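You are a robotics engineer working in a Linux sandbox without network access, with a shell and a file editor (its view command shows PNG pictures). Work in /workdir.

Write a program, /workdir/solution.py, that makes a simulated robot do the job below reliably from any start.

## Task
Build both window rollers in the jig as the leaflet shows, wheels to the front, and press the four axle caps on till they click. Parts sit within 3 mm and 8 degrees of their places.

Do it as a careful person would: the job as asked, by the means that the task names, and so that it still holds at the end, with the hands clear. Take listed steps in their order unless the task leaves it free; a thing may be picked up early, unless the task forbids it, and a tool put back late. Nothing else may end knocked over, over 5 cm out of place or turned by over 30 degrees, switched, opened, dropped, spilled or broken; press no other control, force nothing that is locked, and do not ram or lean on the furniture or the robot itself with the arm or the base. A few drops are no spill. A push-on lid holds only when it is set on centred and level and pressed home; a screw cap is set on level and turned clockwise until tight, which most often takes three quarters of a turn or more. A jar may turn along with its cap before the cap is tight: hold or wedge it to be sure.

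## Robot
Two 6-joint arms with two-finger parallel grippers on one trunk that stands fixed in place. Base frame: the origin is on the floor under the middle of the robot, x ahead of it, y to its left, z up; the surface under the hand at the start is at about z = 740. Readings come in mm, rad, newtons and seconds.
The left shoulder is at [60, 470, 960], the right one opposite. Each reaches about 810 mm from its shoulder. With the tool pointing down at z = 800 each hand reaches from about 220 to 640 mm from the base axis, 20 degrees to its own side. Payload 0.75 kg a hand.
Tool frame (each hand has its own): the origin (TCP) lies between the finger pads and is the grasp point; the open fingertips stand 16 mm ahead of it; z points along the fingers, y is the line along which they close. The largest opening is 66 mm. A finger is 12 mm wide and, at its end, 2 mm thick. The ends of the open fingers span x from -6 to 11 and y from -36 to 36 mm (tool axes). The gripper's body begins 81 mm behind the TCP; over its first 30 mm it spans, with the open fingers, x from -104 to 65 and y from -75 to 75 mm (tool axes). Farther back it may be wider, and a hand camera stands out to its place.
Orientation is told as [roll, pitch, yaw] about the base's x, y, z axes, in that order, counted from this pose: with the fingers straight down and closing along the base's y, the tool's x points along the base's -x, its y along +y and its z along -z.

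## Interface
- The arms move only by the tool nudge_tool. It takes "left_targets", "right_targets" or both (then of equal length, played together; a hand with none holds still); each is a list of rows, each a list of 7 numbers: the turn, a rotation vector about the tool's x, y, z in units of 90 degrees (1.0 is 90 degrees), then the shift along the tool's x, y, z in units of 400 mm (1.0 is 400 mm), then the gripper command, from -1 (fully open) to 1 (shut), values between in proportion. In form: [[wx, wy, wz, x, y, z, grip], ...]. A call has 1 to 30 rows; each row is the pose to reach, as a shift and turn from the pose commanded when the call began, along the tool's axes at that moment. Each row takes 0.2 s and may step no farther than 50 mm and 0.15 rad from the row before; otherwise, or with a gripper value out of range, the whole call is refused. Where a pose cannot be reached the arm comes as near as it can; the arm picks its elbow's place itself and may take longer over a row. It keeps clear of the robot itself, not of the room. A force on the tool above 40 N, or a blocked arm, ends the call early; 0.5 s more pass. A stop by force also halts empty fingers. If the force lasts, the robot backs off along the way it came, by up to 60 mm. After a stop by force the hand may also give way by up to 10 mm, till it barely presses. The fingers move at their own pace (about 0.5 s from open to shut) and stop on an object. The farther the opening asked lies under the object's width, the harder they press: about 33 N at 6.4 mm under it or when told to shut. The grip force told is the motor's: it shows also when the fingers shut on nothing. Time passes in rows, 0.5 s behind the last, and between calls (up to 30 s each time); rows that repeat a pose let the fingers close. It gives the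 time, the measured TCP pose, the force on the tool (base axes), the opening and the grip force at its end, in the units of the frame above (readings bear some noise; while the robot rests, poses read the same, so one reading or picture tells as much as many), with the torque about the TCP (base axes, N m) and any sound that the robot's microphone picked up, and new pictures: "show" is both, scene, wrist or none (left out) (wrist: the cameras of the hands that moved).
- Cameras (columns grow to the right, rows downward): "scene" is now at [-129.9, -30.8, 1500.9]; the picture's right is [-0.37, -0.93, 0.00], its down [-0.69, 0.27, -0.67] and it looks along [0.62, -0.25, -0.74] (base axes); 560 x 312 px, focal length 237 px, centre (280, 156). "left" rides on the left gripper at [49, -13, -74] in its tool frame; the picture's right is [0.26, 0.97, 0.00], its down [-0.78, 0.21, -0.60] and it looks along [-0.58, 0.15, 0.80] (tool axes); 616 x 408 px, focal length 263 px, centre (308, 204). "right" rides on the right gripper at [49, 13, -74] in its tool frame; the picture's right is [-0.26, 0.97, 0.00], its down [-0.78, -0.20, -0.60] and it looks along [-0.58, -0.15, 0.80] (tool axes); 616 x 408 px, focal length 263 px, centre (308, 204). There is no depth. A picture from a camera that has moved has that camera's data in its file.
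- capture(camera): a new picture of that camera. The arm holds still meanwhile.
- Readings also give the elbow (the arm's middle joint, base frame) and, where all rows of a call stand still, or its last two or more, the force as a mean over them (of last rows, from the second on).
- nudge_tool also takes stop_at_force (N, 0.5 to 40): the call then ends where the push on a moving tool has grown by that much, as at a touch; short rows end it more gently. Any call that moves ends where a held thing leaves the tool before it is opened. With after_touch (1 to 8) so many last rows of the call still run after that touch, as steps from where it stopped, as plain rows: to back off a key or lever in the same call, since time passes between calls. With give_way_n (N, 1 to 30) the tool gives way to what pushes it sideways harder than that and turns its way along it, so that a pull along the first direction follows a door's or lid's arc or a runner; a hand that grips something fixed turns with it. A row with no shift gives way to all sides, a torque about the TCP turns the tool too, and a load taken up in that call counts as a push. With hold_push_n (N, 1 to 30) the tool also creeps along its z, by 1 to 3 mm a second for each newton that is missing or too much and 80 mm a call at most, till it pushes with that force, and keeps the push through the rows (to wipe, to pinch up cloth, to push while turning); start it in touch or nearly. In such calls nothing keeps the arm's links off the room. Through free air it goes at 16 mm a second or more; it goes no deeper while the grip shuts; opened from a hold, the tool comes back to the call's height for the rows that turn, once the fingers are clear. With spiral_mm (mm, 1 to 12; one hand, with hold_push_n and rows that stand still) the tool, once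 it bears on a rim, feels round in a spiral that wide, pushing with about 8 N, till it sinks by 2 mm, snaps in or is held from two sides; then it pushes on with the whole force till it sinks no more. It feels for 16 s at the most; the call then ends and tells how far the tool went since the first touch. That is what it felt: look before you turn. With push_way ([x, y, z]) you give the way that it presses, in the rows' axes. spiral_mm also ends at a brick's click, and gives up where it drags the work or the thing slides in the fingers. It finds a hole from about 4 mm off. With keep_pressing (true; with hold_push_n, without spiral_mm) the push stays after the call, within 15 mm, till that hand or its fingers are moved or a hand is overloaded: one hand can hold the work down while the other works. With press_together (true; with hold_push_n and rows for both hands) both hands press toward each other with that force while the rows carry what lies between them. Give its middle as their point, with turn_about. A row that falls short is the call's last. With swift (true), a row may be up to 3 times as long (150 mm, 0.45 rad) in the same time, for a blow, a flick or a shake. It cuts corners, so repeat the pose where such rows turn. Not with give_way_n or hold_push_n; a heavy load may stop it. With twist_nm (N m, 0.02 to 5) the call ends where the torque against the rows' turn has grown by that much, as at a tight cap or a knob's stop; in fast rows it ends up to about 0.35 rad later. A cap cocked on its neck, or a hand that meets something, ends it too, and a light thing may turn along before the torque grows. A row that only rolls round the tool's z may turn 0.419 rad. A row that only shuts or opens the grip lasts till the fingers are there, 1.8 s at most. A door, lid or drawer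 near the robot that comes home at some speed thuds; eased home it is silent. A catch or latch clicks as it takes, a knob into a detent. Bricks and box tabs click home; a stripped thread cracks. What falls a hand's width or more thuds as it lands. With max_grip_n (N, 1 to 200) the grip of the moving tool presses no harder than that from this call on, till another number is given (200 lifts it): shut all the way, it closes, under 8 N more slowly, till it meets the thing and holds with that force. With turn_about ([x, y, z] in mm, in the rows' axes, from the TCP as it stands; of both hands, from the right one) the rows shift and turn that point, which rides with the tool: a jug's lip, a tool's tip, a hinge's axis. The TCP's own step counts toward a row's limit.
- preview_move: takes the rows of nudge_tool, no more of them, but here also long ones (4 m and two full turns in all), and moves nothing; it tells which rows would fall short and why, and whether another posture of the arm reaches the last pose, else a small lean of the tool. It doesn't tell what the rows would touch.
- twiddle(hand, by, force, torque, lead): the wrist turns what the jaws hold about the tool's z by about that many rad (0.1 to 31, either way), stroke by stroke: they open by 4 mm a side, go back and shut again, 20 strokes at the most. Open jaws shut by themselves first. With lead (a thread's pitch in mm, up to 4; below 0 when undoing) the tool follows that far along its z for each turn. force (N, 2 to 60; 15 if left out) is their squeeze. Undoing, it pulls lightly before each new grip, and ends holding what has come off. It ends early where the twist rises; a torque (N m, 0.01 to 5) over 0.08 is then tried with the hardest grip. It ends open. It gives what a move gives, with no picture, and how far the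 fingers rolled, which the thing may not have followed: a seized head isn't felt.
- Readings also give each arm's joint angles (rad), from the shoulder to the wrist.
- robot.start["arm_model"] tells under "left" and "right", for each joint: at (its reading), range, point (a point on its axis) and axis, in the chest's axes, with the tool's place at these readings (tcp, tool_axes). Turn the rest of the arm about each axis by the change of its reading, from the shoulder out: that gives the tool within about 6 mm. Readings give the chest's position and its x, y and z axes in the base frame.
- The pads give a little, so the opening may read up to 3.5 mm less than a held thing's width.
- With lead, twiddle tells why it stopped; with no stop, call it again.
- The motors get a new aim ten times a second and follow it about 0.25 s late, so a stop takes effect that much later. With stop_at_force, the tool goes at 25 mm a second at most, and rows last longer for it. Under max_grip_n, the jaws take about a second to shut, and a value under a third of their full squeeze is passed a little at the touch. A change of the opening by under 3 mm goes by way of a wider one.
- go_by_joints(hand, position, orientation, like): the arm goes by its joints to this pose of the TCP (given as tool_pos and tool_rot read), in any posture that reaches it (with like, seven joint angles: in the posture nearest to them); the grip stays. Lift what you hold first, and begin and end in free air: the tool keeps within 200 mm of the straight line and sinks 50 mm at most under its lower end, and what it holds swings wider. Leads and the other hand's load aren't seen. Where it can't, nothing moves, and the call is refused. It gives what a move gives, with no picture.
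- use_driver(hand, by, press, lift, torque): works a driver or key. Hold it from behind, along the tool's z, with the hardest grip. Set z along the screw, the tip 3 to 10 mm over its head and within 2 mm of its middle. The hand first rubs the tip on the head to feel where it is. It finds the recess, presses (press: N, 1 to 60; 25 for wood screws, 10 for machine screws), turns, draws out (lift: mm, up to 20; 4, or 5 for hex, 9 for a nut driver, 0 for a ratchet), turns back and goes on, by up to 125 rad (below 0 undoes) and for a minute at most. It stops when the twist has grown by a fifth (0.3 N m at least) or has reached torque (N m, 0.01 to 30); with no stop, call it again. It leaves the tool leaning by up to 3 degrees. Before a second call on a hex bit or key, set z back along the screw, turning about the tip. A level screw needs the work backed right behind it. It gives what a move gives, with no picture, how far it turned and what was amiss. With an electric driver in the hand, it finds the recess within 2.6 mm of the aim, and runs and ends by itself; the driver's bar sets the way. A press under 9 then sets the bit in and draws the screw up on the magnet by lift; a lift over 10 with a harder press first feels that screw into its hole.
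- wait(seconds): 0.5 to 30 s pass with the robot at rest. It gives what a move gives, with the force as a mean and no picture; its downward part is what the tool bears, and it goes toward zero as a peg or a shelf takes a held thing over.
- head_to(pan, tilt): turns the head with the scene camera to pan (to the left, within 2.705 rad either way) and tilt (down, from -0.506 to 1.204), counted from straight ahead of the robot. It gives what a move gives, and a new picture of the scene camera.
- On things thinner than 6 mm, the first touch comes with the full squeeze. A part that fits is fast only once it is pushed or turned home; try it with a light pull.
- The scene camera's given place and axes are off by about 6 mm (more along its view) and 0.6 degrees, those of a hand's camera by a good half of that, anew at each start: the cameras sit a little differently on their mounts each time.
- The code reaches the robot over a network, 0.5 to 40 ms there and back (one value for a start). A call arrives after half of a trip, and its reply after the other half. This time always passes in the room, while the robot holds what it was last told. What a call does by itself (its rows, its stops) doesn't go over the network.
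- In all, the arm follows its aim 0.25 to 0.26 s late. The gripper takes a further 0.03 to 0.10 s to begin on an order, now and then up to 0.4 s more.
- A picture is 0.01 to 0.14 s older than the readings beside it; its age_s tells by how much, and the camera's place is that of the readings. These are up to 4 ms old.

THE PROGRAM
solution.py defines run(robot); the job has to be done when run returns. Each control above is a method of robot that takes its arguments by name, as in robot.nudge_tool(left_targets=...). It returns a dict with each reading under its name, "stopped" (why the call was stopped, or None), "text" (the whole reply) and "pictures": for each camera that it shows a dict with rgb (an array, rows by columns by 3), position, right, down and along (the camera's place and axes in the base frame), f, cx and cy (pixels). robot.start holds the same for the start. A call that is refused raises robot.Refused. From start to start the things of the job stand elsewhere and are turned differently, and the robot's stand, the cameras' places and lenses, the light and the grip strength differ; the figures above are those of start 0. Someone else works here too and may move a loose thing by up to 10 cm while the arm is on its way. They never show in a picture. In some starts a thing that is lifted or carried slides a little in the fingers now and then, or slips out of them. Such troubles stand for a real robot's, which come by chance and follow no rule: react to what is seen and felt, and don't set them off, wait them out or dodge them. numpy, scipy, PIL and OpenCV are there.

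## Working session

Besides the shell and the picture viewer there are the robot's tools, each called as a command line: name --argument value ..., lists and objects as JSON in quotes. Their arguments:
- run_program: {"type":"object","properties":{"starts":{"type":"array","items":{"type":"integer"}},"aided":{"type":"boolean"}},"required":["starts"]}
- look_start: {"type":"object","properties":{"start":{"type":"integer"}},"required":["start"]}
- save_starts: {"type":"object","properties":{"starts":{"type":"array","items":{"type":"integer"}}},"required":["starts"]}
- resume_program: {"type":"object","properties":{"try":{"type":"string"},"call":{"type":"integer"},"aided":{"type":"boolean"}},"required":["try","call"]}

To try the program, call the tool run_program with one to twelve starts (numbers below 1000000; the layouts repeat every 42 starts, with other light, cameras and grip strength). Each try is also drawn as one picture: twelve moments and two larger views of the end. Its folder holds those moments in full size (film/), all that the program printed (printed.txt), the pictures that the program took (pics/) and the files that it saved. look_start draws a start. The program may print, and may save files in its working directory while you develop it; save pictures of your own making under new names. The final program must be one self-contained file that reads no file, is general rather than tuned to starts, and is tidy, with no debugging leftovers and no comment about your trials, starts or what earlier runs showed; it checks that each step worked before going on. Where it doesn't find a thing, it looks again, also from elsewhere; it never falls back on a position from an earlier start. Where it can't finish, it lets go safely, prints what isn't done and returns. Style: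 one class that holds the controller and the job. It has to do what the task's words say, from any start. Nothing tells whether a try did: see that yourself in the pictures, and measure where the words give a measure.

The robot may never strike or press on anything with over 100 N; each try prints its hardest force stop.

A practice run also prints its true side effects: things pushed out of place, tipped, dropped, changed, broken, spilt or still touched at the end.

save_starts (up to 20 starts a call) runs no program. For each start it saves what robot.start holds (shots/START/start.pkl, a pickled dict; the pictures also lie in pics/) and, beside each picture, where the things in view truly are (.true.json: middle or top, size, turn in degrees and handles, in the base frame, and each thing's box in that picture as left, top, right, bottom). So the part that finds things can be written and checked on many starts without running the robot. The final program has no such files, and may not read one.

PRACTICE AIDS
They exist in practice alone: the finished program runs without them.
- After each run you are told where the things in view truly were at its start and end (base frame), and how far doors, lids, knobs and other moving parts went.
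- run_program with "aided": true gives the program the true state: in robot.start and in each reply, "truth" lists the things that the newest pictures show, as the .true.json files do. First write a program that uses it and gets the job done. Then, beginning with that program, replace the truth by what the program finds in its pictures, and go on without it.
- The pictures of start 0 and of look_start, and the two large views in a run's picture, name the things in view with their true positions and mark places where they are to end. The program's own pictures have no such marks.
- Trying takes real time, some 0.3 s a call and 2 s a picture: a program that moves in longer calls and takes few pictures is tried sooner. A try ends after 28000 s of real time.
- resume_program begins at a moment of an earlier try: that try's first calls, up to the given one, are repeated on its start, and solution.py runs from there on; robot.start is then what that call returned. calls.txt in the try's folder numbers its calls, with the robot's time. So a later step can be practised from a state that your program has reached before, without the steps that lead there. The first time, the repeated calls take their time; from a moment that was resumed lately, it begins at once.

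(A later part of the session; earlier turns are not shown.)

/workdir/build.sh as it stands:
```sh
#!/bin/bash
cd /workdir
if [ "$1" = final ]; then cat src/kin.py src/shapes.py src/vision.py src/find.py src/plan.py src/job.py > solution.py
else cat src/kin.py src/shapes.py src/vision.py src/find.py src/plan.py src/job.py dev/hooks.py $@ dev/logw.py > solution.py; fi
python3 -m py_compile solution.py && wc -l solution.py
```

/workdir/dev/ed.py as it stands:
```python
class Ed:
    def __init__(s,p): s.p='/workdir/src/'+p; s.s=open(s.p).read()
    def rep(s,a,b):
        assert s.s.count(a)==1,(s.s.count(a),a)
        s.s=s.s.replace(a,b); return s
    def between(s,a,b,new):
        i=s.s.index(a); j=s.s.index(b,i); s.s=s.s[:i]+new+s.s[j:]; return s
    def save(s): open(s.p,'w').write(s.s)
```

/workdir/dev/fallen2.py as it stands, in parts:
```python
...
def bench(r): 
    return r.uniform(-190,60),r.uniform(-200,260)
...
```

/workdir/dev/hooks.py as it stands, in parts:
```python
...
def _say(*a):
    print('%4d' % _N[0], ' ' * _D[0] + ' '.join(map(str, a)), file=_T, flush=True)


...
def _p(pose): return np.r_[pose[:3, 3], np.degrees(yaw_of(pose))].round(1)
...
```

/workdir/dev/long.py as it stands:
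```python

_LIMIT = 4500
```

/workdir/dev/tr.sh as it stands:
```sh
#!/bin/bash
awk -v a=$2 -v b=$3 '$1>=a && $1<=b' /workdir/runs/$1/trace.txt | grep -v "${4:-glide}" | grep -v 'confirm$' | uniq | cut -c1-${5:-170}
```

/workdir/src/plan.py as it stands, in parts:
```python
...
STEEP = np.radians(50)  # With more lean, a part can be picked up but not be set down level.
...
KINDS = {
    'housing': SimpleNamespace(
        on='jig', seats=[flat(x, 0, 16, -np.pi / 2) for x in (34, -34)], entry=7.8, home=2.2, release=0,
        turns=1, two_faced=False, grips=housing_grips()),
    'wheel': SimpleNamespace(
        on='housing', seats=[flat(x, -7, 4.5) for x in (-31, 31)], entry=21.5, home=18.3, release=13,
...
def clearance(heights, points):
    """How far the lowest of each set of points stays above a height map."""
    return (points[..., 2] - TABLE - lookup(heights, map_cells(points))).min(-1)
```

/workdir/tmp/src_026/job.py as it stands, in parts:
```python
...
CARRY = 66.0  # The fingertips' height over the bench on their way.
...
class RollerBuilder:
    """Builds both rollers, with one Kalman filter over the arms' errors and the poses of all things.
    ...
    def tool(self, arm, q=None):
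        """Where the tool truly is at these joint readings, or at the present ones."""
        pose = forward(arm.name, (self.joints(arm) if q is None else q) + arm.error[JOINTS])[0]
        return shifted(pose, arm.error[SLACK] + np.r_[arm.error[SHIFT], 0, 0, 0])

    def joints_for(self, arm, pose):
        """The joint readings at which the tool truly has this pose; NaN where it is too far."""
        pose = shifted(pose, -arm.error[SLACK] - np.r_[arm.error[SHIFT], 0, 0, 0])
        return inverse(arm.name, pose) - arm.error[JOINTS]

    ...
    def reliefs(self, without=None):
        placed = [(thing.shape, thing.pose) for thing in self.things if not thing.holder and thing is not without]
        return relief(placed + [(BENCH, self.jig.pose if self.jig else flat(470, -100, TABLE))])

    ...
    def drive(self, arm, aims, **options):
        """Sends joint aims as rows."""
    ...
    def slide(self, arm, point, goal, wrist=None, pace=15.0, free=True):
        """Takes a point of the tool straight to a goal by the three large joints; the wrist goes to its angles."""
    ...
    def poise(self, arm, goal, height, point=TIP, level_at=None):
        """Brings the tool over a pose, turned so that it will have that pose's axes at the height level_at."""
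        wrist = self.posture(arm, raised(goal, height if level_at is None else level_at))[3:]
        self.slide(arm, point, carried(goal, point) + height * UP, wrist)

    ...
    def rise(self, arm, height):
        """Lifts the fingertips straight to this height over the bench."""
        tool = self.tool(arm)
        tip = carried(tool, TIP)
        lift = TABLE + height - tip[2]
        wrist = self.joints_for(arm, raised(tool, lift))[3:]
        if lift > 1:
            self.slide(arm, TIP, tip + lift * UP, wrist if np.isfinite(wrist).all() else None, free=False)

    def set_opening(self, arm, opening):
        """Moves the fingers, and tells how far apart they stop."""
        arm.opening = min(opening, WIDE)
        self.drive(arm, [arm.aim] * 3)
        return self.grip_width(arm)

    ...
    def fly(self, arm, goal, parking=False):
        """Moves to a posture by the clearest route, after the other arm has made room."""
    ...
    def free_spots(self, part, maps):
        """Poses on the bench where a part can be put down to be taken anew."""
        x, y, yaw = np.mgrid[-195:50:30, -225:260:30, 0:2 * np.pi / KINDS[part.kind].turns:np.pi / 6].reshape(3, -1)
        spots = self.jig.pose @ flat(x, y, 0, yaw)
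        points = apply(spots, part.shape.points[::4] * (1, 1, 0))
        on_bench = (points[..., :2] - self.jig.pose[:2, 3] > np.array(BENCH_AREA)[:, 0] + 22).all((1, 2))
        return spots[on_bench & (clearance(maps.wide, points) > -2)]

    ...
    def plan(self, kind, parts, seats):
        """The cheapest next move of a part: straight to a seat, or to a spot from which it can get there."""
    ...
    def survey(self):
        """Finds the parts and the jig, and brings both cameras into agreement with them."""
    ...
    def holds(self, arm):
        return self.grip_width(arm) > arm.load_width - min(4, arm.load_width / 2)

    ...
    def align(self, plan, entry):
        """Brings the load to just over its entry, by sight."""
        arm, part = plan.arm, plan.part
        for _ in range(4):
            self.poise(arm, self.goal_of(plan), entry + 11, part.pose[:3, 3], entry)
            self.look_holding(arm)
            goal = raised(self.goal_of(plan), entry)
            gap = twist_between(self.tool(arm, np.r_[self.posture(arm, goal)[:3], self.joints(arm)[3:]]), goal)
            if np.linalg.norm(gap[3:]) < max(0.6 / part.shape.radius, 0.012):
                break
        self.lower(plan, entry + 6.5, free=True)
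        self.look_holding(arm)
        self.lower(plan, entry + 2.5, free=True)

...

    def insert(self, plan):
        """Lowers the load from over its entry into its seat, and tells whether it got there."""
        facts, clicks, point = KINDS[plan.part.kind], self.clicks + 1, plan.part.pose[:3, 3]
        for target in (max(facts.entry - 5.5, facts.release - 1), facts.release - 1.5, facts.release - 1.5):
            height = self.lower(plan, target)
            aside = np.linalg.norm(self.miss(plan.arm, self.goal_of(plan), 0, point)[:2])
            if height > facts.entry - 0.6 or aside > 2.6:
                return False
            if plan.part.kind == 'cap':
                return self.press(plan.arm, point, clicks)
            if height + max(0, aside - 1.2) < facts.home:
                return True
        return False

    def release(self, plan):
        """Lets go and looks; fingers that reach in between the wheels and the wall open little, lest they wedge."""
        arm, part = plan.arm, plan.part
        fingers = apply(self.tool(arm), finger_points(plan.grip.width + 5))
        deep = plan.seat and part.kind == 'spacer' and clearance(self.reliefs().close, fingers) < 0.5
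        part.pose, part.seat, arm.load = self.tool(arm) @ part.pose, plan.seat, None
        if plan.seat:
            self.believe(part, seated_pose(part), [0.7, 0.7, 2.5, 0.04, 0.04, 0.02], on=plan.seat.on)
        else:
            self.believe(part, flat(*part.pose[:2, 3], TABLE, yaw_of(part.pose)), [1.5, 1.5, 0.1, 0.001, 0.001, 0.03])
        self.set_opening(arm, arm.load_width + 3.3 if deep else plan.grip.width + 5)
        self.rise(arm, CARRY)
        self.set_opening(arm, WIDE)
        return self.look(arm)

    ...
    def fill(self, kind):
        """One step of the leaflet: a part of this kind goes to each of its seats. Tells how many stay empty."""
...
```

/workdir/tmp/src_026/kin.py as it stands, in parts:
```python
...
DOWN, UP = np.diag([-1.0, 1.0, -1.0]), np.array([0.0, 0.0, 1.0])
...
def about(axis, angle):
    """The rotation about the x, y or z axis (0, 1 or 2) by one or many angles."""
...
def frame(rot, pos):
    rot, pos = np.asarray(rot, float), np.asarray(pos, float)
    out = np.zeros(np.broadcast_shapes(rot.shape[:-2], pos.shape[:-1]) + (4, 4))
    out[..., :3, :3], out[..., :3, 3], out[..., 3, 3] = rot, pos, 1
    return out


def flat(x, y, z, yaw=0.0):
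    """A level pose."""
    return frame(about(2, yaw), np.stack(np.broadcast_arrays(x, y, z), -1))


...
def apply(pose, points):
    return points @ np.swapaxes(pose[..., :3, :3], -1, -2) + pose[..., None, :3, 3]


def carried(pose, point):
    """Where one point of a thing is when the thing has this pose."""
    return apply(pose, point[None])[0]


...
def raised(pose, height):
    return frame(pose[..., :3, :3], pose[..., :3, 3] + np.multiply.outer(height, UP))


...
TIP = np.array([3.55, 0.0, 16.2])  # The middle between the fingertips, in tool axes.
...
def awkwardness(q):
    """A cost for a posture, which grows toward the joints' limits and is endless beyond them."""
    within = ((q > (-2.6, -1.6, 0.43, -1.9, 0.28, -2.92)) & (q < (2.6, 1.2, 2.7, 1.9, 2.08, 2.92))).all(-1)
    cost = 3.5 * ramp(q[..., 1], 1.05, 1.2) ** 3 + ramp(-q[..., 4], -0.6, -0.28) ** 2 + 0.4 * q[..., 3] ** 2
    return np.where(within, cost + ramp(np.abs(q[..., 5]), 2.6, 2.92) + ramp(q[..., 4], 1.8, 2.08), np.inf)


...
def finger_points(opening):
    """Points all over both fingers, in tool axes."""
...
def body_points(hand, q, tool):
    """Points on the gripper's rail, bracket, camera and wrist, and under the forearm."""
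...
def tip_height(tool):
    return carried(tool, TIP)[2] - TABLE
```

```bash
cd /workdir && cat > tmp/e40.py <<'EOF'
import sys; sys.path.insert(0,'dev')
from ed import Ed
e=Ed('job.py')
e.rep("""        wrist = self.joints_for(arm, raised(tool, lift))[3:]
        if lift > 1:
            self.slide(arm, TIP, tip + lift * UP, wrist if np.isfinite(wrist).all() else None, free=False)
""","""        q = self.joints_for(arm, raised(tool, lift))
        if lift > 1:
            self.slide(arm, TIP, tip + lift * UP, q[3:] if q[2] > 0.43 else None, free=False)
""")
e.rep('''        """Lifts the fingertips straight to this height over the bench."""''','''        """Lifts the fingertips straight to this height over the bench; the tool keeps its axes if the arm lets it."""''')
e.rep('''    def insert(self, plan):
        """Lowers the load from over its entry into its seat, and tells whether it got there."""
''','''    def insert(self, plan, leeway):
        """Lowers the load into its seat, and tells whether it got there, but for this share of its way in."""
''')
e.rep("""            if height + max(0, aside - 1.2) < facts.home:
""","""            if height + max(0, aside - 1.2) < facts.home + leeway * (facts.entry - facts.home):
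""")
e.rep("""        for _ in range(4):
            self.align(plan, KINDS[plan.part.kind].entry)
            if self.insert(plan) and self.holds(plan.arm):
""","""        for leeway in (0, 0.1, 0.2, 0.3):
            self.align(plan, KINDS[plan.part.kind].entry)
            if self.insert(plan, leeway) and self.holds(plan.arm):
""")
e.rep("""        self.set_opening(arm, arm.load_width + 3.3 if deep else plan.grip.width + 5)
""","""        self.set_opening(arm, arm.load_width + 3.3 if deep else plan.grip.width + 5)
        if plan.grip.lean > STEEP:  # The part stands on its edge, and may lean on a finger.
            self.slide(arm, TIP, carried(self.tool(arm), TIP - (0, 0, 16)), free=False)
""")
e.save()
EOF
python3 tmp/e40.py && awk 'length>120' src/*.py; grep -n "cannot reach" -B12 runs/027_start344/trace.txt | head -50 | cut -c1-200; grep -c . runs/026_start344/printed.txt; cat runs/026_start344/printed.txt
```

```text
7
That did not work: the housing does not go in
That did not work: the left arm cannot reach
That did not work: the left arm cannot reach
That did not work: the left arm cannot reach
That did not work: the wheel is not in the fingers
That did not work: a wheel is not where it was seen
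Both rollers are built.
```

```bash
cd /workdir && cat dev/only.py; cat > dev/drop3.py <<'EOF'

import os as _os
_rng = np.random.default_rng(_os.getpid())
_place = RollerBuilder.place
_TILTS = {'housing': (-90, -90, 90, -150), 'plate': (139, -122, 110, -110), 'spacer': (90, -90)}
_ODDS = {'housing': 0.6, 'plate': 0.7, 'spacer': 0.5}


def _drop_place(self, plan):
    arm, part = plan.arm, plan.part
    done = self.__dict__.setdefault('dropped', [])
    if part.kind not in _TILTS or part.kind in done or _rng.random() > _ODDS[part.kind]:
        return _place(self, plan)
    done.append(part.kind)
    self.rise(arm, CARRY)
    maps = self.reliefs()
    spots = self.free_spots(part, maps)
    spots = spots[np.linalg.norm(spots[:, :2, 3] - self.jig.pose[:2, 3], axis=1) < 210]
    tilt = _rng.choice(_TILTS[part.kind])
    for n in range(3000):
        if n % 500 == 499: tilt = _rng.choice(_TILTS[part.kind])
        spot = spots[_rng.integers(len(spots))]
        if part.kind == 'spacer' and done.count('gap') == 0 and n < 1500 and _os.getpid() % 2:
            spot = self.jig.pose @ flat(0, _rng.normal(0, 20), 0, _rng.uniform(0, 6.3))
        pose = spot @ flat(0, 0, 0, np.pi * _rng.integers(2)) @ frame(about(0 if part.kind != 'spacer' else _rng.integers(2), np.radians(tilt)), (0, 0, 0)) @ flat(*-part.shape.middle)
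        tool = pose @ np.linalg.inv(part.pose)
        pts = np.vstack([apply(pose, part.shape.points), apply(tool, finger_points(plan.grip.width + 10))])
        tool = raised(tool, 4 - clearance(maps.close, pts))
        q, q2 = self.joints_for(arm, tool), self.joints_for(arm, raised(tool, 60))
        if np.isfinite(awkwardness(q) + awkwardness(q2)) and clearance(maps.wide, body_points(arm.name, q, tool)) > 12 and tip_height(tool) < 50:
            break
    else:
        _say('DROP none')
        return _place(self, plan)
    self.fly(arm, q2)
    self.poise(arm, tool, 0)
    at = self.tool(arm) @ part.pose
    arm.opening = plan.grip.width + 10
    self.drive(arm, [arm.aim] * 8)
    _say('DROP', part.kind, tilt, _p(at), 'tip', tip_height(tool))
    self.slide(arm, TIP, carried(self.tool(arm), TIP - (0, 0, 25)), free=False)
    self.rise(arm, CARRY + 10)
    self.set_opening(arm, 0)
    raise RuntimeError('the %s slipped out (test)' % part.kind)


RollerBuilder.place = _drop_place
EOF
./build.sh dev/long.py dev/drop3.py
```

```text
_LIMIT = 600
def _build(self):
    self.survey(); self.fill('housing')
RollerBuilder.build = _build
1909 solution.py
```

run_program --starts '[351,352,353,354,355,356,357,358]'

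```text
start 351: the program ran to its end; ended at 987 s after 500 calls; force stops 0; side effects: none; picture: runs/028_start351/film.png
truly, at the start (base frame, mm): roller housing middle [483.0, -57.0, 753.0], turned -180.0 degrees; red spacer middle [465.0, 240.0, 745.0], turned 35.0 degrees; gold cover plate middle [364.0, 47.0, 749.0], turned 46.0 degrees; nylon wheel middle [551.0, 194.0, 745.0], turned 59.0 degrees; nylon wheel middle [416.0, 255.0, 745.0], turned 93.0 degrees; roller housing middle [369.0, 154.0, 753.0], turned -3.0 degrees; red spacer middle [600.0, -182.0, 745.0], turned 154.0 degrees; gold cover plate middle [514.0, -160.0, 749.0], turned -98.0 degrees; nylon wheel middle [436.0, 309.0, 745.0], turned 116.0 degrees; nylon wheel middle [360.0, 231.0, 745.0], turned 85.0 degrees; black axle cap middle [321.0, -58.0, 746.0], turned 53.0 degrees; black axle cap middle [360.0, -79.0, 746.0], turned 88.0 degrees; black axle cap middle [414.0, -195.0, 746.0], turned 125.0 degrees; black axle cap middle [355.0, -192.0, 746.0], turned -156.0 degrees; clear filter housing middle [490.0, 404.0, 802.0], turned 90.0 degrees; swan neck spout middle [350.0, 477.0, 810.0], turned -90.0 degrees
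truly, at the end (base frame, mm): gold cover plate middle [500.0, 45.0, 780.0], turned -90.0 degrees; nylon wheel middle [562.0, 15.0, 765.0], turned -1.0 degrees; nylon wheel middle [493.0, 15.0, 765.0], turned -57.0 degrees; roller housing middle [501.0, 46.0, 769.0], turned -90.0 degrees; gold cover plate middle [568.0, 45.0, 780.0], turned -90.0 degrees; nylon wheel middle [493.0, 77.0, 765.0], turned -34.0 degrees; nylon wheel middle [561.0, 76.0, 765.0], turned -64.0 degrees; black axle cap middle [494.0, 77.0, 780.0], turned 68.0 degrees; black axle cap middle [494.0, 15.0, 780.0], turned 105.0 degrees; black axle cap middle [562.0, 76.0, 780.0], turned -128.0 degrees; black axle cap middle [562.0, 14.0, 780.0], turned 70.0 degrees; swan neck spout middle [350.0, 477.0, 810.0], turned -90.0 degrees; clear filter housing middle [438.0, 489.0, 802.0], turned 90.0 degrees; clear filter housing middle [490.0, 404.0, 802.0], turned 90.0 degrees; grey inlet elbow middle [363.0, 617.0, 755.0], turned -75.0 degrees; clear filter housing middle [565.0, 472.0, 802.0], turned 90.0 degrees
truly, parts that move: light switch rocker turns from -7 (shut) to 7 (open) degrees: 7 at the start, 7 to 7 on the way, 7 at the end
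Both rollers are built.

start 352: the program ran to its end; ended at 1277 s after 649 calls; force stops 0; side effects: none; picture: runs/028_start352/film.png
truly, at the start (base frame, mm): roller housing middle [636.0, 184.0, 753.0], turned -90.0 degrees; red spacer middle [428.0, 166.0, 745.0], turned 4.0 degrees; gold cover plate middle [573.0, -142.0, 749.0], turned -131.0 degrees; nylon wheel middle [483.0, 257.0, 745.0], turned 91.0 degrees; nylon wheel middle [394.0, 46.0, 745.0], turned 65.0 degrees; roller housing middle [551.0, 167.0, 753.0], turned -56.0 degrees; red spacer middle [451.0, -112.0, 745.0], turned -6.0 degrees; gold cover plate middle [461.0, 15.0, 749.0], turned -98.0 degrees; nylon wheel middle [398.0, 281.0, 745.0], turned 73.0 degrees; nylon wheel middle [473.0, 133.0, 745.0], turned 6.0 degrees; black axle cap middle [398.0, -104.0, 746.0], turned 88.0 degrees; black axle cap middle [375.0, -144.0, 746.0], turned 71.0 degrees; black axle cap middle [462.0, -223.0, 746.0], turned 60.0 degrees; clear filter housing middle [540.0, 354.0, 802.0], turned 90.0 degrees; swan neck spout middle [400.0, 427.0, 810.0], turned -90.0 degrees; clear filter housing middle [488.0, 439.0, 802.0], turned 90.0 degrees
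truly, at the end (base frame, mm): gold cover plate middle [618.0, -4.0, 780.0], turned -90.0 degrees; nylon wheel middle [543.0, -36.0, 765.0], turned -30.0 degrees; nylon wheel middle [612.0, -35.0, 765.0], turned 20.0 degrees; roller housing middle [550.0, -4.0, 769.0], turned -90.0 degrees; gold cover plate middle [550.0, -4.0, 780.0], turned -89.0 degrees; nylon wheel middle [544.0, 26.0, 765.0], turned -152.0 degrees; nylon wheel middle [611.0, 27.0, 765.0], turned 66.0 degrees; black axle cap middle [612.0, 27.0, 780.0], turned 88.0 degrees; black axle cap middle [543.0, -35.0, 780.0], turned 79.0 degrees; black axle cap middle [543.0, 27.0, 780.0], turned 175.0 degrees; black axle cap middle [612.0, -35.0, 780.0], turned 164.0 degrees; swan neck spout middle [400.0, 427.0, 810.0], turned -90.0 degrees; clear filter housing middle [488.0, 439.0, 802.0], turned 90.0 degrees; grey inlet elbow middle [413.0, 567.0, 755.0], turned -75.0 degrees; clear filter housing middle [540.0, 354.0, 802.0], turned 90.0 degrees; red flow knob middle [486.0, 549.0, 750.0], turned -90.0 degrees
That did not work: the spacer slipped out
That did not work: the spacer slipped out
That did not work: the plate slipped out
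That did not work: the right arm was stopped: stopped in row 6 (right hand): the held thing left the tool; the commanded pose is now the measured one
Both rollers are built.

start 353: the program ran to its end; ended at 1117 s after 566 calls; force stops 0; side effects: none; picture: runs/028_start353/film.png
truly, at the start (base frame, mm): roller housing middle [541.0, 212.0, 753.0], turned -81.0 degrees; red spacer middle [287.0, -50.0, 745.0], turned -51.0 degrees; gold cover plate middle [550.0, -262.0, 749.0], turned -87.0 degrees; nylon wheel middle [309.0, 34.0, 745.0], turned 78.0 degrees; nylon wheel middle [392.0, 71.0, 745.0], turned 111.0 degrees; roller housing middle [465.0, 182.0, 753.0], turned 98.0 degrees; red spacer middle [301.0, 205.0, 745.0], turned 86.0 degrees; gold cover plate middle [445.0, -279.0, 749.0], turned 100.0 degrees; nylon wheel middle [406.0, 180.0, 745.0], turned 75.0 degrees; nylon wheel middle [293.0, 96.0, 745.0], turned 121.0 degrees; black axle cap middle [361.0, -192.0, 746.0], turned 82.0 degrees; black axle cap middle [392.0, -234.0, 746.0], turned 81.0 degrees; black axle cap middle [281.0, -245.0, 746.0], turned 70.0 degrees; black axle cap middle [312.0, -205.0, 746.0], turned -178.0 degrees; clear filter housing middle [440.0, 304.0, 802.0], turned 90.0 degrees; clear filter housing middle [388.0, 389.0, 802.0], turned 90.0 degrees
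truly, at the end (base frame, mm): roller housing middle [518.0, -55.0, 769.0], turned -90.0 degrees; gold cover plate middle [519.0, -55.0, 780.0], turned -90.0 degrees; nylon wheel middle [444.0, -24.0, 765.0], turned 64.0 degrees; nylon wheel middle [512.0, -24.0, 765.0], turned 92.0 degrees; roller housing middle [451.0, -55.0, 769.0], turned -90.0 degrees; red spacer middle [516.0, -55.0, 765.0], turned 90.0 degrees; gold cover plate middle [451.0, -55.0, 780.0], turned -90.0 degrees; nylon wheel middle [444.0, -86.0, 765.0], turned -60.0 degrees; nylon wheel middle [512.0, -86.0, 765.0], turned 91.0 degrees; black axle cap middle [444.0, -86.0, 780.0], turned -52.0 degrees; black axle cap middle [444.0, -24.0, 780.0], turned -49.0 degrees; black axle cap middle [511.0, -24.0, 780.0], turned 48.0 degrees; clear filter housing middle [388.0, 389.0, 802.0], turned 90.0 degrees; swan neck spout middle [300.0, 377.0, 810.0], turned -90.0 degrees; grey inlet elbow middle [313.0, 517.0, 755.0], turned -75.0 degrees; red flow knob middle [386.0, 499.0, 750.0], turned -90.0 degrees
truly, parts that move: light switch rocker turns from -7 (shut) to 7 (open) degrees: 7 at the start, 7 to 7 on the way, 7 at the end
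That did not work: a housing is not where it was seen
That did not work: the spacer slipped out (test)
Both rollers are built.

start 354: the program ran to its end; ended at 914 s after 456 calls; force stops 0; side effects: none; picture: runs/028_start354/film.png
truly, at the start (base frame, mm): roller housing middle [366.0, -13.0, 753.0], turned -107.0 degrees; red spacer middle [605.0, 191.0, 745.0], turned 58.0 degrees; gold cover plate middle [572.0, -227.0, 749.0], turned -97.0 degrees; nylon wheel middle [476.0, 214.0, 745.0], turned 100.0 degrees; nylon wheel middle [433.0, 89.0, 745.0], turned 59.0 degrees; roller housing middle [534.0, 117.0, 753.0], turned -119.0 degrees; red spacer middle [397.0, -118.0, 745.0], turned 38.0 degrees; gold cover plate middle [479.0, -265.0, 749.0], turned -88.0 degrees; nylon wheel middle [416.0, 254.0, 745.0], turned -19.0 degrees; nylon wheel middle [338.0, 109.0, 745.0], turned 95.0 degrees; black axle cap middle [428.0, -203.0, 746.0], turned -116.0 degrees; black axle cap middle [436.0, -241.0, 746.0], turned 129.0 degrees; black axle cap middle [355.0, -105.0, 746.0], turned 175.0 degrees; black axle cap middle [330.0, -277.0, 746.0], turned 110.0 degrees; clear filter housing middle [490.0, 304.0, 802.0], turned 90.0 degrees; clear filter housing middle [438.0, 389.0, 802.0], turned 90.0 degrees
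truly, at the end (base frame, mm): roller housing middle [501.0, -55.0, 769.0], turned -90.0 degrees; red spacer middle [566.0, -55.0, 765.0], turned 91.0 degrees; gold cover plate middle [501.0, -55.0, 780.0], turned -90.0 degrees; nylon wheel middle [494.0, -86.0, 765.0], turned -6.0 degrees; gold cover plate middle [569.0, -55.0, 780.0], turned -90.0 degrees; nylon wheel middle [494.0, -24.0, 765.0], turned -115.0 degrees; black axle cap middle [562.0, -24.0, 780.0], turned -127.0 degrees; black axle cap middle [494.0, -24.0, 780.0], turned -50.0 degrees; swan neck spout middle [350.0, 377.0, 810.0], turned -90.0 degrees; clear filter housing middle [438.0, 389.0, 802.0], turned 90.0 degrees; grey inlet elbow middle [363.0, 517.0, 755.0], turned -75.0 degrees; red flow knob middle [436.0, 499.0, 750.0], turned -90.0 degrees; clear filter housing middle [490.0, 304.0, 802.0], turned 90.0 degrees; orange sealing ring middle [361.0, 630.0, 743.0], turned 90.0 degrees; clear filter housing middle [565.0, 372.0, 802.0], turned 90.0 degrees; water filter base middle [545.0, 560.0, 767.0], turned -90.0 degrees
Both rollers are built.

start 355: the program ran to its end; ended at 879 s after 447 calls; force stops 0; side effects: none; picture: runs/028_start355/film.png
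truly, at the start (base frame, mm): roller housing middle [523.0, 212.0, 753.0], turned 85.0 degrees; red spacer middle [356.0, -68.0, 745.0], turned 44.0 degrees; gold cover plate middle [484.0, -234.0, 749.0], turned -34.0 degrees; nylon wheel middle [384.0, 250.0, 745.0], turned 93.0 degrees; nylon wheel middle [373.0, 44.0, 745.0], turned -150.0 degrees; roller housing middle [457.0, 233.0, 753.0], turned 95.0 degrees; red spacer middle [283.0, -108.0, 745.0], turned 7.0 degrees; gold cover plate middle [489.0, -155.0, 749.0], turned 176.0 degrees; nylon wheel middle [359.0, 188.0, 745.0], turned 81.0 degrees; nylon wheel middle [343.0, 103.0, 745.0], turned 65.0 degrees; black axle cap middle [270.0, -58.0, 746.0], turned 75.0 degrees; black axle cap middle [391.0, -162.0, 746.0], turned 126.0 degrees; black axle cap middle [379.0, -216.0, 746.0], turned 87.0 degrees; black axle cap middle [286.0, -219.0, 746.0], turned 104.0 degrees; clear filter housing middle [440.0, 355.0, 802.0], turned 90.0 degrees; clear filter housing middle [388.0, 440.0, 802.0], turned 90.0 degrees
truly, at the end (base frame, mm): roller housing middle [519.0, -5.0, 769.0], turned -90.0 degrees; red spacer middle [516.0, -5.0, 765.0], turned 90.0 degrees; gold cover plate middle [451.0, -5.0, 780.0], turned -90.0 degrees; nylon wheel middle [444.0, -36.0, 765.0], turned -136.0 degrees; nylon wheel middle [512.0, -36.0, 765.0], turned 152.0 degrees; roller housing middle [451.0, -5.0, 769.0], turned -90.0 degrees; gold cover plate middle [519.0, -4.0, 780.0], turned -89.0 degrees; nylon wheel middle [511.0, 27.0, 765.0], turned -147.0 degrees; nylon wheel middle [444.0, 26.0, 765.0], turned -145.0 degrees; black axle cap middle [444.0, 26.0, 780.0], turned -61.0 degrees; black axle cap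 middle [444.0, -36.0, 780.0], turned -9.0 degrees; black axle cap middle [512.0, -36.0, 780.0], turned -48.0 degrees; black axle cap middle [512.0, 26.0, 780.0], turned -108.0 degrees; clear filter housing middle [388.0, 440.0, 802.0], turned 90.0 degrees; swan neck spout middle [300.0, 427.0, 810.0], turned -90.0 degrees; clear filter housing middle [440.0, 355.0, 802.0], turned 90.0 degrees
Both rollers are built.

start 356: the program ran to its end; ended at 1064 s after 551 calls; force stops 0; side effects: none; picture: runs/028_start356/film.png
truly, at the start (base frame, mm): roller housing middle [615.0, 260.0, 753.0], turned 92.0 degrees; red spacer middle [363.0, -98.0, 745.0], turned 172.0 degrees; gold cover plate middle [583.0, -210.0, 749.0], turned 96.0 degrees; nylon wheel middle [518.0, 113.0, 745.0], turned 89.0 degrees; nylon wheel middle [413.0, 51.0, 745.0], turned 120.0 degrees; roller housing middle [518.0, 197.0, 753.0], turned 129.0 degrees; red spacer middle [400.0, -263.0, 745.0], turned 101.0 degrees; gold cover plate middle [514.0, -188.0, 749.0], turned -80.0 degrees; nylon wheel middle [365.0, 219.0, 745.0], turned 74.0 degrees; nylon wheel middle [399.0, 157.0, 745.0], turned 69.0 degrees; black axle cap middle [421.0, -23.0, 746.0], turned -104.0 degrees; black axle cap middle [409.0, -108.0, 746.0], turned 91.0 degrees; black axle cap middle [457.0, -198.0, 746.0], turned -117.0 degrees; black axle cap middle [449.0, -157.0, 746.0], turned 124.0 degrees; roller leaflet middle [705.0, -29.0, 883.0], turned -88.0 degrees; clear filter housing middle [490.0, 354.0, 802.0], turned 90.0 degrees
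truly, at the end (base frame, mm): roller housing middle [569.0, -5.0, 769.0], turned -90.0 degrees; gold cover plate middle [569.0, -4.0, 780.0], turned -91.0 degrees; nylon wheel middle [562.0, -36.0, 765.0], turned 132.0 degrees; nylon wheel middle [494.0, -36.0, 765.0], turned 172.0 degrees; roller housing middle [501.0, -5.0, 769.0], turned -90.0 degrees; gold cover plate middle [501.0, -4.0, 780.0], turned -90.0 degrees; nylon wheel middle [562.0, 26.0, 765.0], turned -137.0 degrees; nylon wheel middle [494.0, 27.0, 765.0], turned -149.0 degrees; black axle cap middle [562.0, 26.0, 780.0], turned -61.0 degrees; black axle cap middle [494.0, -36.0, 780.0], turned -121.0 degrees; black axle cap middle [562.0, -36.0, 780.0], turned 17.0 degrees; black axle cap middle [494.0, 26.0, 780.0], turned -133.0 degrees; swan neck spout middle [350.0, 427.0, 810.0], turned -90.0 degrees; clear filter housing middle [438.0, 439.0, 802.0], turned 90.0 degrees; grey inlet elbow middle [363.0, 567.0, 755.0], turned -75.0 degrees; clear filter housing middle [490.0, 354.0, 802.0], turned 90.0 degrees
That did not work: the spacer is not in the fingers
That did not work: a spacer is not where it was seen
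That did not work: the right arm was stopped: stopped in row 7 (right hand): the held thing left the tool; the commanded pose is now the measured one
Both rollers are built.

start 357: the program ran to its end; ended at 1224 s after 611 calls; force stops 0; side effects: none; picture: runs/028_start357/film.png
truly, at the start (base frame, mm): roller housing middle [499.0, 214.0, 753.0], turned -97.0 degrees; red spacer middle [423.0, -35.0, 745.0], turned 48.0 degrees; gold cover plate middle [588.0, -196.0, 749.0], turned -85.0 degrees; nylon wheel middle [426.0, 259.0, 745.0], turned 95.0 degrees; nylon wheel middle [400.0, 101.0, 745.0], turned -144.0 degrees; roller housing middle [374.0, -93.0, 753.0], turned -173.0 degrees; red spacer middle [338.0, 87.0, 745.0], turned -31.0 degrees; gold cover plate middle [493.0, -173.0, 749.0], turned -59.0 degrees; nylon wheel middle [425.0, 198.0, 745.0], turned 124.0 degrees; nylon wheel middle [354.0, 196.0, 745.0], turned 68.0 degrees; black axle cap middle [322.0, -46.0, 746.0], turned -71.0 degrees; black axle cap middle [412.0, -178.0, 746.0], turned 55.0 degrees; black axle cap middle [377.0, -157.0, 746.0], turned 35.0 degrees; black axle cap middle [374.0, -274.0, 746.0], turned 94.0 degrees; clear filter housing middle [490.0, 355.0, 802.0], turned 90.0 degrees; clear filter housing middle [438.0, 440.0, 802.0], turned 90.0 degrees
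truly, at the end (base frame, mm): roller housing middle [569.0, -4.0, 769.0], turned -90.0 degrees; gold cover plate middle [569.0, -5.0, 780.0], turned -91.0 degrees; nylon wheel middle [562.0, 27.0, 765.0], turned -131.0 degrees; nylon wheel middle [562.0, -35.0, 765.0], turned -160.0 degrees; roller housing middle [501.0, -4.0, 769.0], turned -90.0 degrees; gold cover plate middle [501.0, -4.0, 780.0], turned -90.0 degrees; nylon wheel middle [494.0, -35.0, 765.0], turned -142.0 degrees; black axle cap middle [562.0, 27.0, 780.0], turned -12.0 degrees; black axle cap middle [494.0, -35.0, 780.0], turned 168.0 degrees; black axle cap middle [562.0, -35.0, 780.0], turned -118.0 degrees; swan neck spout middle [350.0, 427.0, 810.0], turned -90.0 degrees; clear filter housing middle [438.0, 440.0, 802.0], turned 90.0 degrees; grey inlet elbow middle [363.0, 567.0, 755.0], turned -75.0 degrees; clear filter housing middle [490.0, 355.0, 802.0], turned 90.0 degrees; red flow knob middle [436.0, 550.0, 750.0], turned -90.0 degrees; clear filter housing middle [565.0, 423.0, 802.0], turned 90.0 degrees
That did not work: the housing slipped out (test)
That did not work: the fingers did not get down to the spacer
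Both rollers are built.

start 358: the program ran to its end; ended at 838 s after 441 calls; force stops 0; side effects: none; picture: runs/028_start358/film.png
truly, at the start (base frame, mm): roller housing middle [533.0, 142.0, 753.0], turned -100.0 degrees; red spacer middle [374.0, 52.0, 745.0], turned 91.0 degrees; gold cover plate middle [515.0, -209.0, 749.0], turned -94.0 degrees; nylon wheel middle [389.0, 111.0, 745.0], turned 109.0 degrees; nylon wheel middle [319.0, 79.0, 745.0], turned 116.0 degrees; roller housing middle [476.0, 251.0, 753.0], turned 8.0 degrees; red spacer middle [322.0, -83.0, 745.0], turned -6.0 degrees; gold cover plate middle [455.0, -184.0, 749.0], turned -99.0 degrees; nylon wheel middle [358.0, 214.0, 745.0], turned 78.0 degrees; nylon wheel middle [286.0, 161.0, 745.0], turned 75.0 degrees; black axle cap middle [378.0, -78.0, 746.0], turned 55.0 degrees; black axle cap middle [374.0, -170.0, 746.0], turned 164.0 degrees; black axle cap middle [359.0, -242.0, 746.0], turned -76.0 degrees; black axle cap middle [308.0, -197.0, 746.0], turned 118.0 degrees; clear filter housing middle [440.0, 355.0, 802.0], turned 90.0 degrees; roller leaflet middle [657.0, -4.0, 883.0], turned -90.0 degrees
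truly, at the end (base frame, mm): roller housing middle [519.0, -4.0, 769.0], turned -90.0 degrees; red spacer middle [448.0, -3.0, 765.0], turned 90.0 degrees; gold cover plate middle [452.0, -3.0, 780.0], turned -90.0 degrees; nylon wheel middle [512.0, -35.0, 765.0], turned -162.0 degrees; nylon wheel middle [445.0, 27.0, 765.0], turned -94.0 degrees; roller housing middle [451.0, -4.0, 769.0], turned -90.0 degrees; red spacer middle [515.0, -4.0, 765.0], turned -90.0 degrees; gold cover plate middle [518.0, -3.0, 780.0], turned -90.0 degrees; nylon wheel middle [511.0, 27.0, 765.0], turned -148.0 degrees; nylon wheel middle [445.0, -35.0, 765.0], turned -135.0 degrees; black axle cap middle [512.0, -35.0, 780.0], turned -80.0 degrees; black axle cap middle [444.0, 27.0, 780.0], turned 43.0 degrees; black axle cap middle [444.0, -35.0, 780.0], turned -19.0 degrees; clear filter housing middle [388.0, 440.0, 802.0], turned 90.0 degrees; swan neck spout middle [300.0, 427.0, 810.0], turned -90.0 degrees; clear filter housing middle [440.0, 355.0, 802.0], turned 90.0 degrees
Both rollers are built.
```

```bash
cd /workdir; grep -H 'DROP\|UNEARTH\|MISHAP\|CRASH' runs/028_start*/trace.txt | cut -c6-190
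```

```text
028_start351/trace.txt:  40 DROP none
028_start351/trace.txt: 210 DROP none
028_start351/trace.txt: 312 DROP none
028_start352/trace.txt:  41 DROP none
028_start352/trace.txt: 228 DROP none
028_start352/trace.txt: 230  MISHAP place the spacer slipped out
028_start352/trace.txt: 284  MISHAP place the spacer slipped out
028_start352/trace.txt: 376 DROP none
028_start352/trace.txt: 426   MISHAP align the plate slipped out
028_start352/trace.txt: 473    MISHAP glide the right arm was stopped: stopped in row 6 (right hand): the held thing left the tool; the commanded pose is now the measured one
028_start353/trace.txt:  33   MISHAP confirm a housing is not where it was seen
028_start353/trace.txt:  50 DROP none
028_start353/trace.txt: 273 DROP spacer 90 [491.8 -27.4 779.7 176.1] tip 36.274625293288864
028_start353/trace.txt: 312   UNEARTH (array([485.2, -24.3, 760.5,  -0.4]), 'tilt 11')
028_start353/trace.txt: 422 DROP none
028_start354/trace.txt:  43 DROP none
028_start354/trace.txt: 238 DROP none
028_start354/trace.txt: 293 DROP none
028_start355/trace.txt:  87 DROP none
028_start355/trace.txt: 253 DROP none
028_start355/trace.txt: 314 DROP none
028_start356/trace.txt: 270  MISHAP pick the spacer is not in the fingers
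028_start356/trace.txt: 276   MISHAP confirm a spacer is not where it was seen
028_start356/trace.txt: 292 DROP none
028_start356/trace.txt: 321 DROP none
028_start356/trace.txt: 383    MISHAP glide the right arm was stopped: stopped in row 7 (right hand): the held thing left the tool; the commanded pose is now the measured one
028_start357/trace.txt:  99 DROP housing -90 [503.1 156.9 758.5  89.8] tip 23.537995149032554
028_start357/trace.txt: 137   UNEARTH (array([503.3, 157.2, 754.4,  88.5]), 'tilt 90')
028_start357/trace.txt: 314  MISHAP pick the fingers did not get down to the spacer
028_start357/trace.txt: 334 DROP none
028_start357/trace.txt: 392 DROP none
028_start358/trace.txt: 240 DROP none
028_start358/trace.txt: 264 DROP none
```

```bash
cd /workdir && dev/tr.sh 028_start357 99 175 'glide\|look\|held\|ADD' 150 | head -70
```

```text
  99 DROP housing -90 [503.1 156.9 758.5  89.8] tip 23.537995149032554
 100 slide err [-0.13 -1.23 -0.51] z 38.3 dq [-35 -66  70  -1  -4   3] da [-34 -93  89   0   0   0] lag [  2  35  -8 -14   2  10]
 101 slide err [-1.31  0.81 -1.19] z 76.0 dq [ -1 -94  17 -75  15 115] da [  3 -92  10 -90  22 124] lag [-3 33  0  2 -4  0]
 102 open 0 0.0
 102 free_hand
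 103  open 0 0.0
 104  open 6.0 6.0
 105  slide err [-1.23  2.46 -2.79] z 78.0 dq [ 0 -4  8 -1  2  7] da [ 0 -8  6 -8  6 14] lag [-2 36  2  5 -3 -5]
 106  open 66.0 66.0
 107 search
 108  fly left [-0.64  0.63  0.98 -0.07  1.5  -1.98] err [-1 -2  7  1 -2 -2]
 110  fly left [-0.56  0.54  1.18 -0.07  1.39 -1.89] err [ 0  3 -6 -3  2  3]
 112  fly left [-0.69  0.69  0.96 -0.22  1.31 -2.25] err [ -2   9 -23   1   8  -4]
 114  fly left [-0.65  0.14  1.81 -0.06  1.14 -2.21] err [ 2 -2  7  3 -6  6]
 116  fly left [-0.82  0.4   1.44 -0.2   1.09 -2.34] err [ 2 -7  8  5 -9 -1]
 118  fly left [-0.79  0.6   1.15 -0.2   1.05 -2.57] err [-2  1 -1  0 -2  1]
 120  fly left [-0.65  0.72  0.92 -0.31  1.11 -2.42] err [  0   4 -12   1  11  -1]
 122  fly left [-0.23  0.7   0.94 -0.2   1.31 -2.31] err [ 0 -3 -1  2  4  1]
 124  fly left [-0.95  0.7   0.93 -0.16  1.27 -2.52] err [-3 -9 12  5 -1 -4]
 126   fly left [ 0.   -0.29  1.97  0.    1.45 -2.  ] err [  1   8 -11  -1   3  -1]
 127  fly right [ 0.59  0.65  0.99 -0.12  1.42 -2.05] err [ 1 -1 -3 -2  0  5]
 129  fly right [ 0.71  0.28  1.6  -0.04  1.25 -1.92] err [ 2 12 -2 -1 -7  6]
 130  HUNT housing [483.31 154.57 755.  ] cpu 67
 131    fly right [ 0.   -0.29  1.97  0.    1.45 -1.91] err [ 3  1 -2  0  1  2]
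 132   fly left [-0.64  0.64  1.06 -0.07  1.41 -1.96] err [ 3  6 -1 -1  3 -2]
 134   fly left [-0.61  0.56  1.42 -0.08  1.14 -1.91] err [ 0 -6 -1  1  2 -5]
 136   fly left [-0.63  0.62  1.25 -0.17  1.2  -1.91] err [ -2  -5  13   3 -10   1]
 137   UNEARTH (array([503.3, 157.2, 754.4,  88.5]), 'tilt 90')
 137 PLAN housing left grip w6 az90 lean75 cost 5.8 [503.3 157.2 754.4  88.5] -> [403.2 -83.  749.2 179.7] HOP clock 314.9 cpu 88
 137 pick
 138  fly left [-0.66  0.55  1.55  0.25  0.87 -0.81] err [-1  0 -1  2  0  0]
 140  slide err [-0.49  0.82 -0.95] z 51.6 dq [   8   49   46    5 -110  -14] da [   8   77   45    2 -112  -14] lag [-3  7 -1  1  6 -4]
 142  open 16 16.0
 143  slide err [-0.25  1.12 -0.1 ] z 36.5 dq [ -1  15  25  14 -61 -19] da [ -4  16  31  21 -71 -27] lag [ 2  7 -2 -4 11  4]
 144  slide err [ 0.54 -0.15  0.13] z 30.5 dq [ -1  13  -1   6 -16  -3] da [ -1  17 -23   0   0   0] lag [ 2  3 20  2 -5  1]
 145  slide err [0.53 0.12 0.2 ] z 19.8 dq [  0  28 -13   1   0  -3] da [ 0 27 -9  0  0  0] lag [ 2  4 16  3 -5 -2]
 146  open 0 4.8
 147  slide err [0.62 0.44 0.05] z 44.5 dq [  3 -49  -7 -20  54  29] da [  5 -79 -12 -17  56  22] lag [-1 35 16  0 -1  4]
 148 place
 149  slide err [1.36 0.08 1.17] z 66.0 dq [  2 -39 -18 -15  55  23] da [  3 -39 -14 -16  50  24] lag [-1 36 11  1  5  3]
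 151  fly left [-0.94  0.81  1.25 -0.64  0.63 -2.08] err [ 2  5  3 -2 -2  0]
 153  slide err [-0.39 -0.04  0.77] z 21.2 dq [ -1  54  17 -82 -69  94] da [ -1  57  17 -79 -71  99] lag [ 4  7  2  2  8 -3]
 154   slide err [1.95 0.13 0.66] z 10.2 dq [  2  26 -10 -11 -13  16] da [  7  28 -34   0   0   0] lag [-2  5 26 -9 -5 13]
 154  lower to 1.0 got 1.7 [-4.7, 6.3, 0.4]
 155   slide err [0.25 0.02 1.75] z 7.2 dq [-3  3 -1  6  1 -5] da [-8  4  6  0  0  0] lag [ 3  4 20 -4 -4  8]
 155  lower to -2.0 got -0.3 [-1.6, 2.8, 1.9]
 155  release
 156   open 11 10.8
 157   slide err [ 1.03 -0.32  1.64] z 38.7 dq [  9 -54  54   9  -2 -12] da [ 16 -88  73   0   0   0] lag [-4 37  1  9 -2 -7]
 158   slide err [ 0.72 -1.65  2.4 ] z 66.0 dq [ -1 -51  -4  50  35 -65] da [ -8 -52 -20  58  37 -68] lag [ 2 38 16  1 -3 -4]
 159   open 66.0 65.6
 160 search
 160 PLAN housing right grip w6 az100 lean27 cost 1.7 [403.  -83.8 740.  179.8] -> [573.   -7.8 755.9 -90.2] seat clock 373.6 cpu 91
 160 pick
 161   fly left [ 0.   -0.29  1.97  0.    1.45 -2.  ] err [-3 -5 -2  3 -5 -2]
 162  fly right [ 1.02  0.96  0.83 -0.24  1.71 -0.75] err [ -4  -9  18   2 -12   1]
 164  slide err [-2.27 -3.31 -5.25] z 49.0 dq [  3  57  22   4 -62  17] da [  2  52  42   9 -73  19] lag [-1  2 11  0 -2 -3]
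 166  open 16 16.0
 167  slide err [ 1.12 -0.77  2.18] z 34.0 dq [ -4 -12  28   3 -56  22] da [ -7 -36  28   0 -53  19] lag [ 2 33 10  1 -5  0]
 168  slide err [ 0.35 -0.37 -1.13] z 28.0 dq [  2  29 -23   0   7   1] da [  6  54 -22   0   0   0] lag [-3  9  9  2  2  0]
 169  slide err [-0.33 -0.41  0.84] z 17.3 dq [ 1 19 -6  0 -8  3] da [  1  28 -21   0   0   0] lag [-2 -1 24  2 -6  3]
 170  open 0 5.0
 171  slide err [-0.75  0.13 -3.86] z 42.0 dq [  1 -33  -4   0  39 -14] da [ -4 -72  -2  -2  47 -17] lag [ 4 45  9  4 -5  4]
 172 place
 173  slide err [ 0.43  0.96 -3.2 ] z 66.0 dq [ -1 -28 -29   1  58 -21] da [  1 -35 -15  -1  49 -18] lag [ 2 51 -4  6  2  1]
 174  fly right [ 0.78  1.02  0.75 -0.25  1.02 -2.46] err [-3  4 -4  1  9 -8]
 175  align
```

```bash
cd /workdir && python3 - <<'EOF'
s=open('dev/drop3.py').read()
s=s.replace("_ODDS = {'housing': 0.6, 'plate': 0.7, 'spacer': 0.5}","_ODDS = {'housing': 0.6, 'plate': 1.0, 'spacer': 0.8}")
s=s.replace("""        q, q2 = self.joints_for(arm, tool), self.joints_for(arm, raised(tool, 60))
""","""        tool = raised(tool, n / 60)
        q, q2 = self.joints_for(arm, tool), self.joints_for(arm, raised(tool, 40))
""").replace("> 12 and tip_height(tool) < 50","> 8")
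s=s.replace("n < 1500 and","n < 2000 and").replace("range(3000)","range(5000)").replace("if n % 500 == 499:","if n % 1500 == 1499:")
s+='''

def _assemble(self):
    self.survey()
    for kind in ('housing', 'spacer', 'plate'):
        print(kind, 'left', self.fill(kind))
    return 'test over'


RollerBuilder.assemble = _assemble
'''
open('dev/drop4.py','w').write(s)
EOF
./build.sh dev/long.py dev/drop4.py
```

```text
1920 solution.py
```

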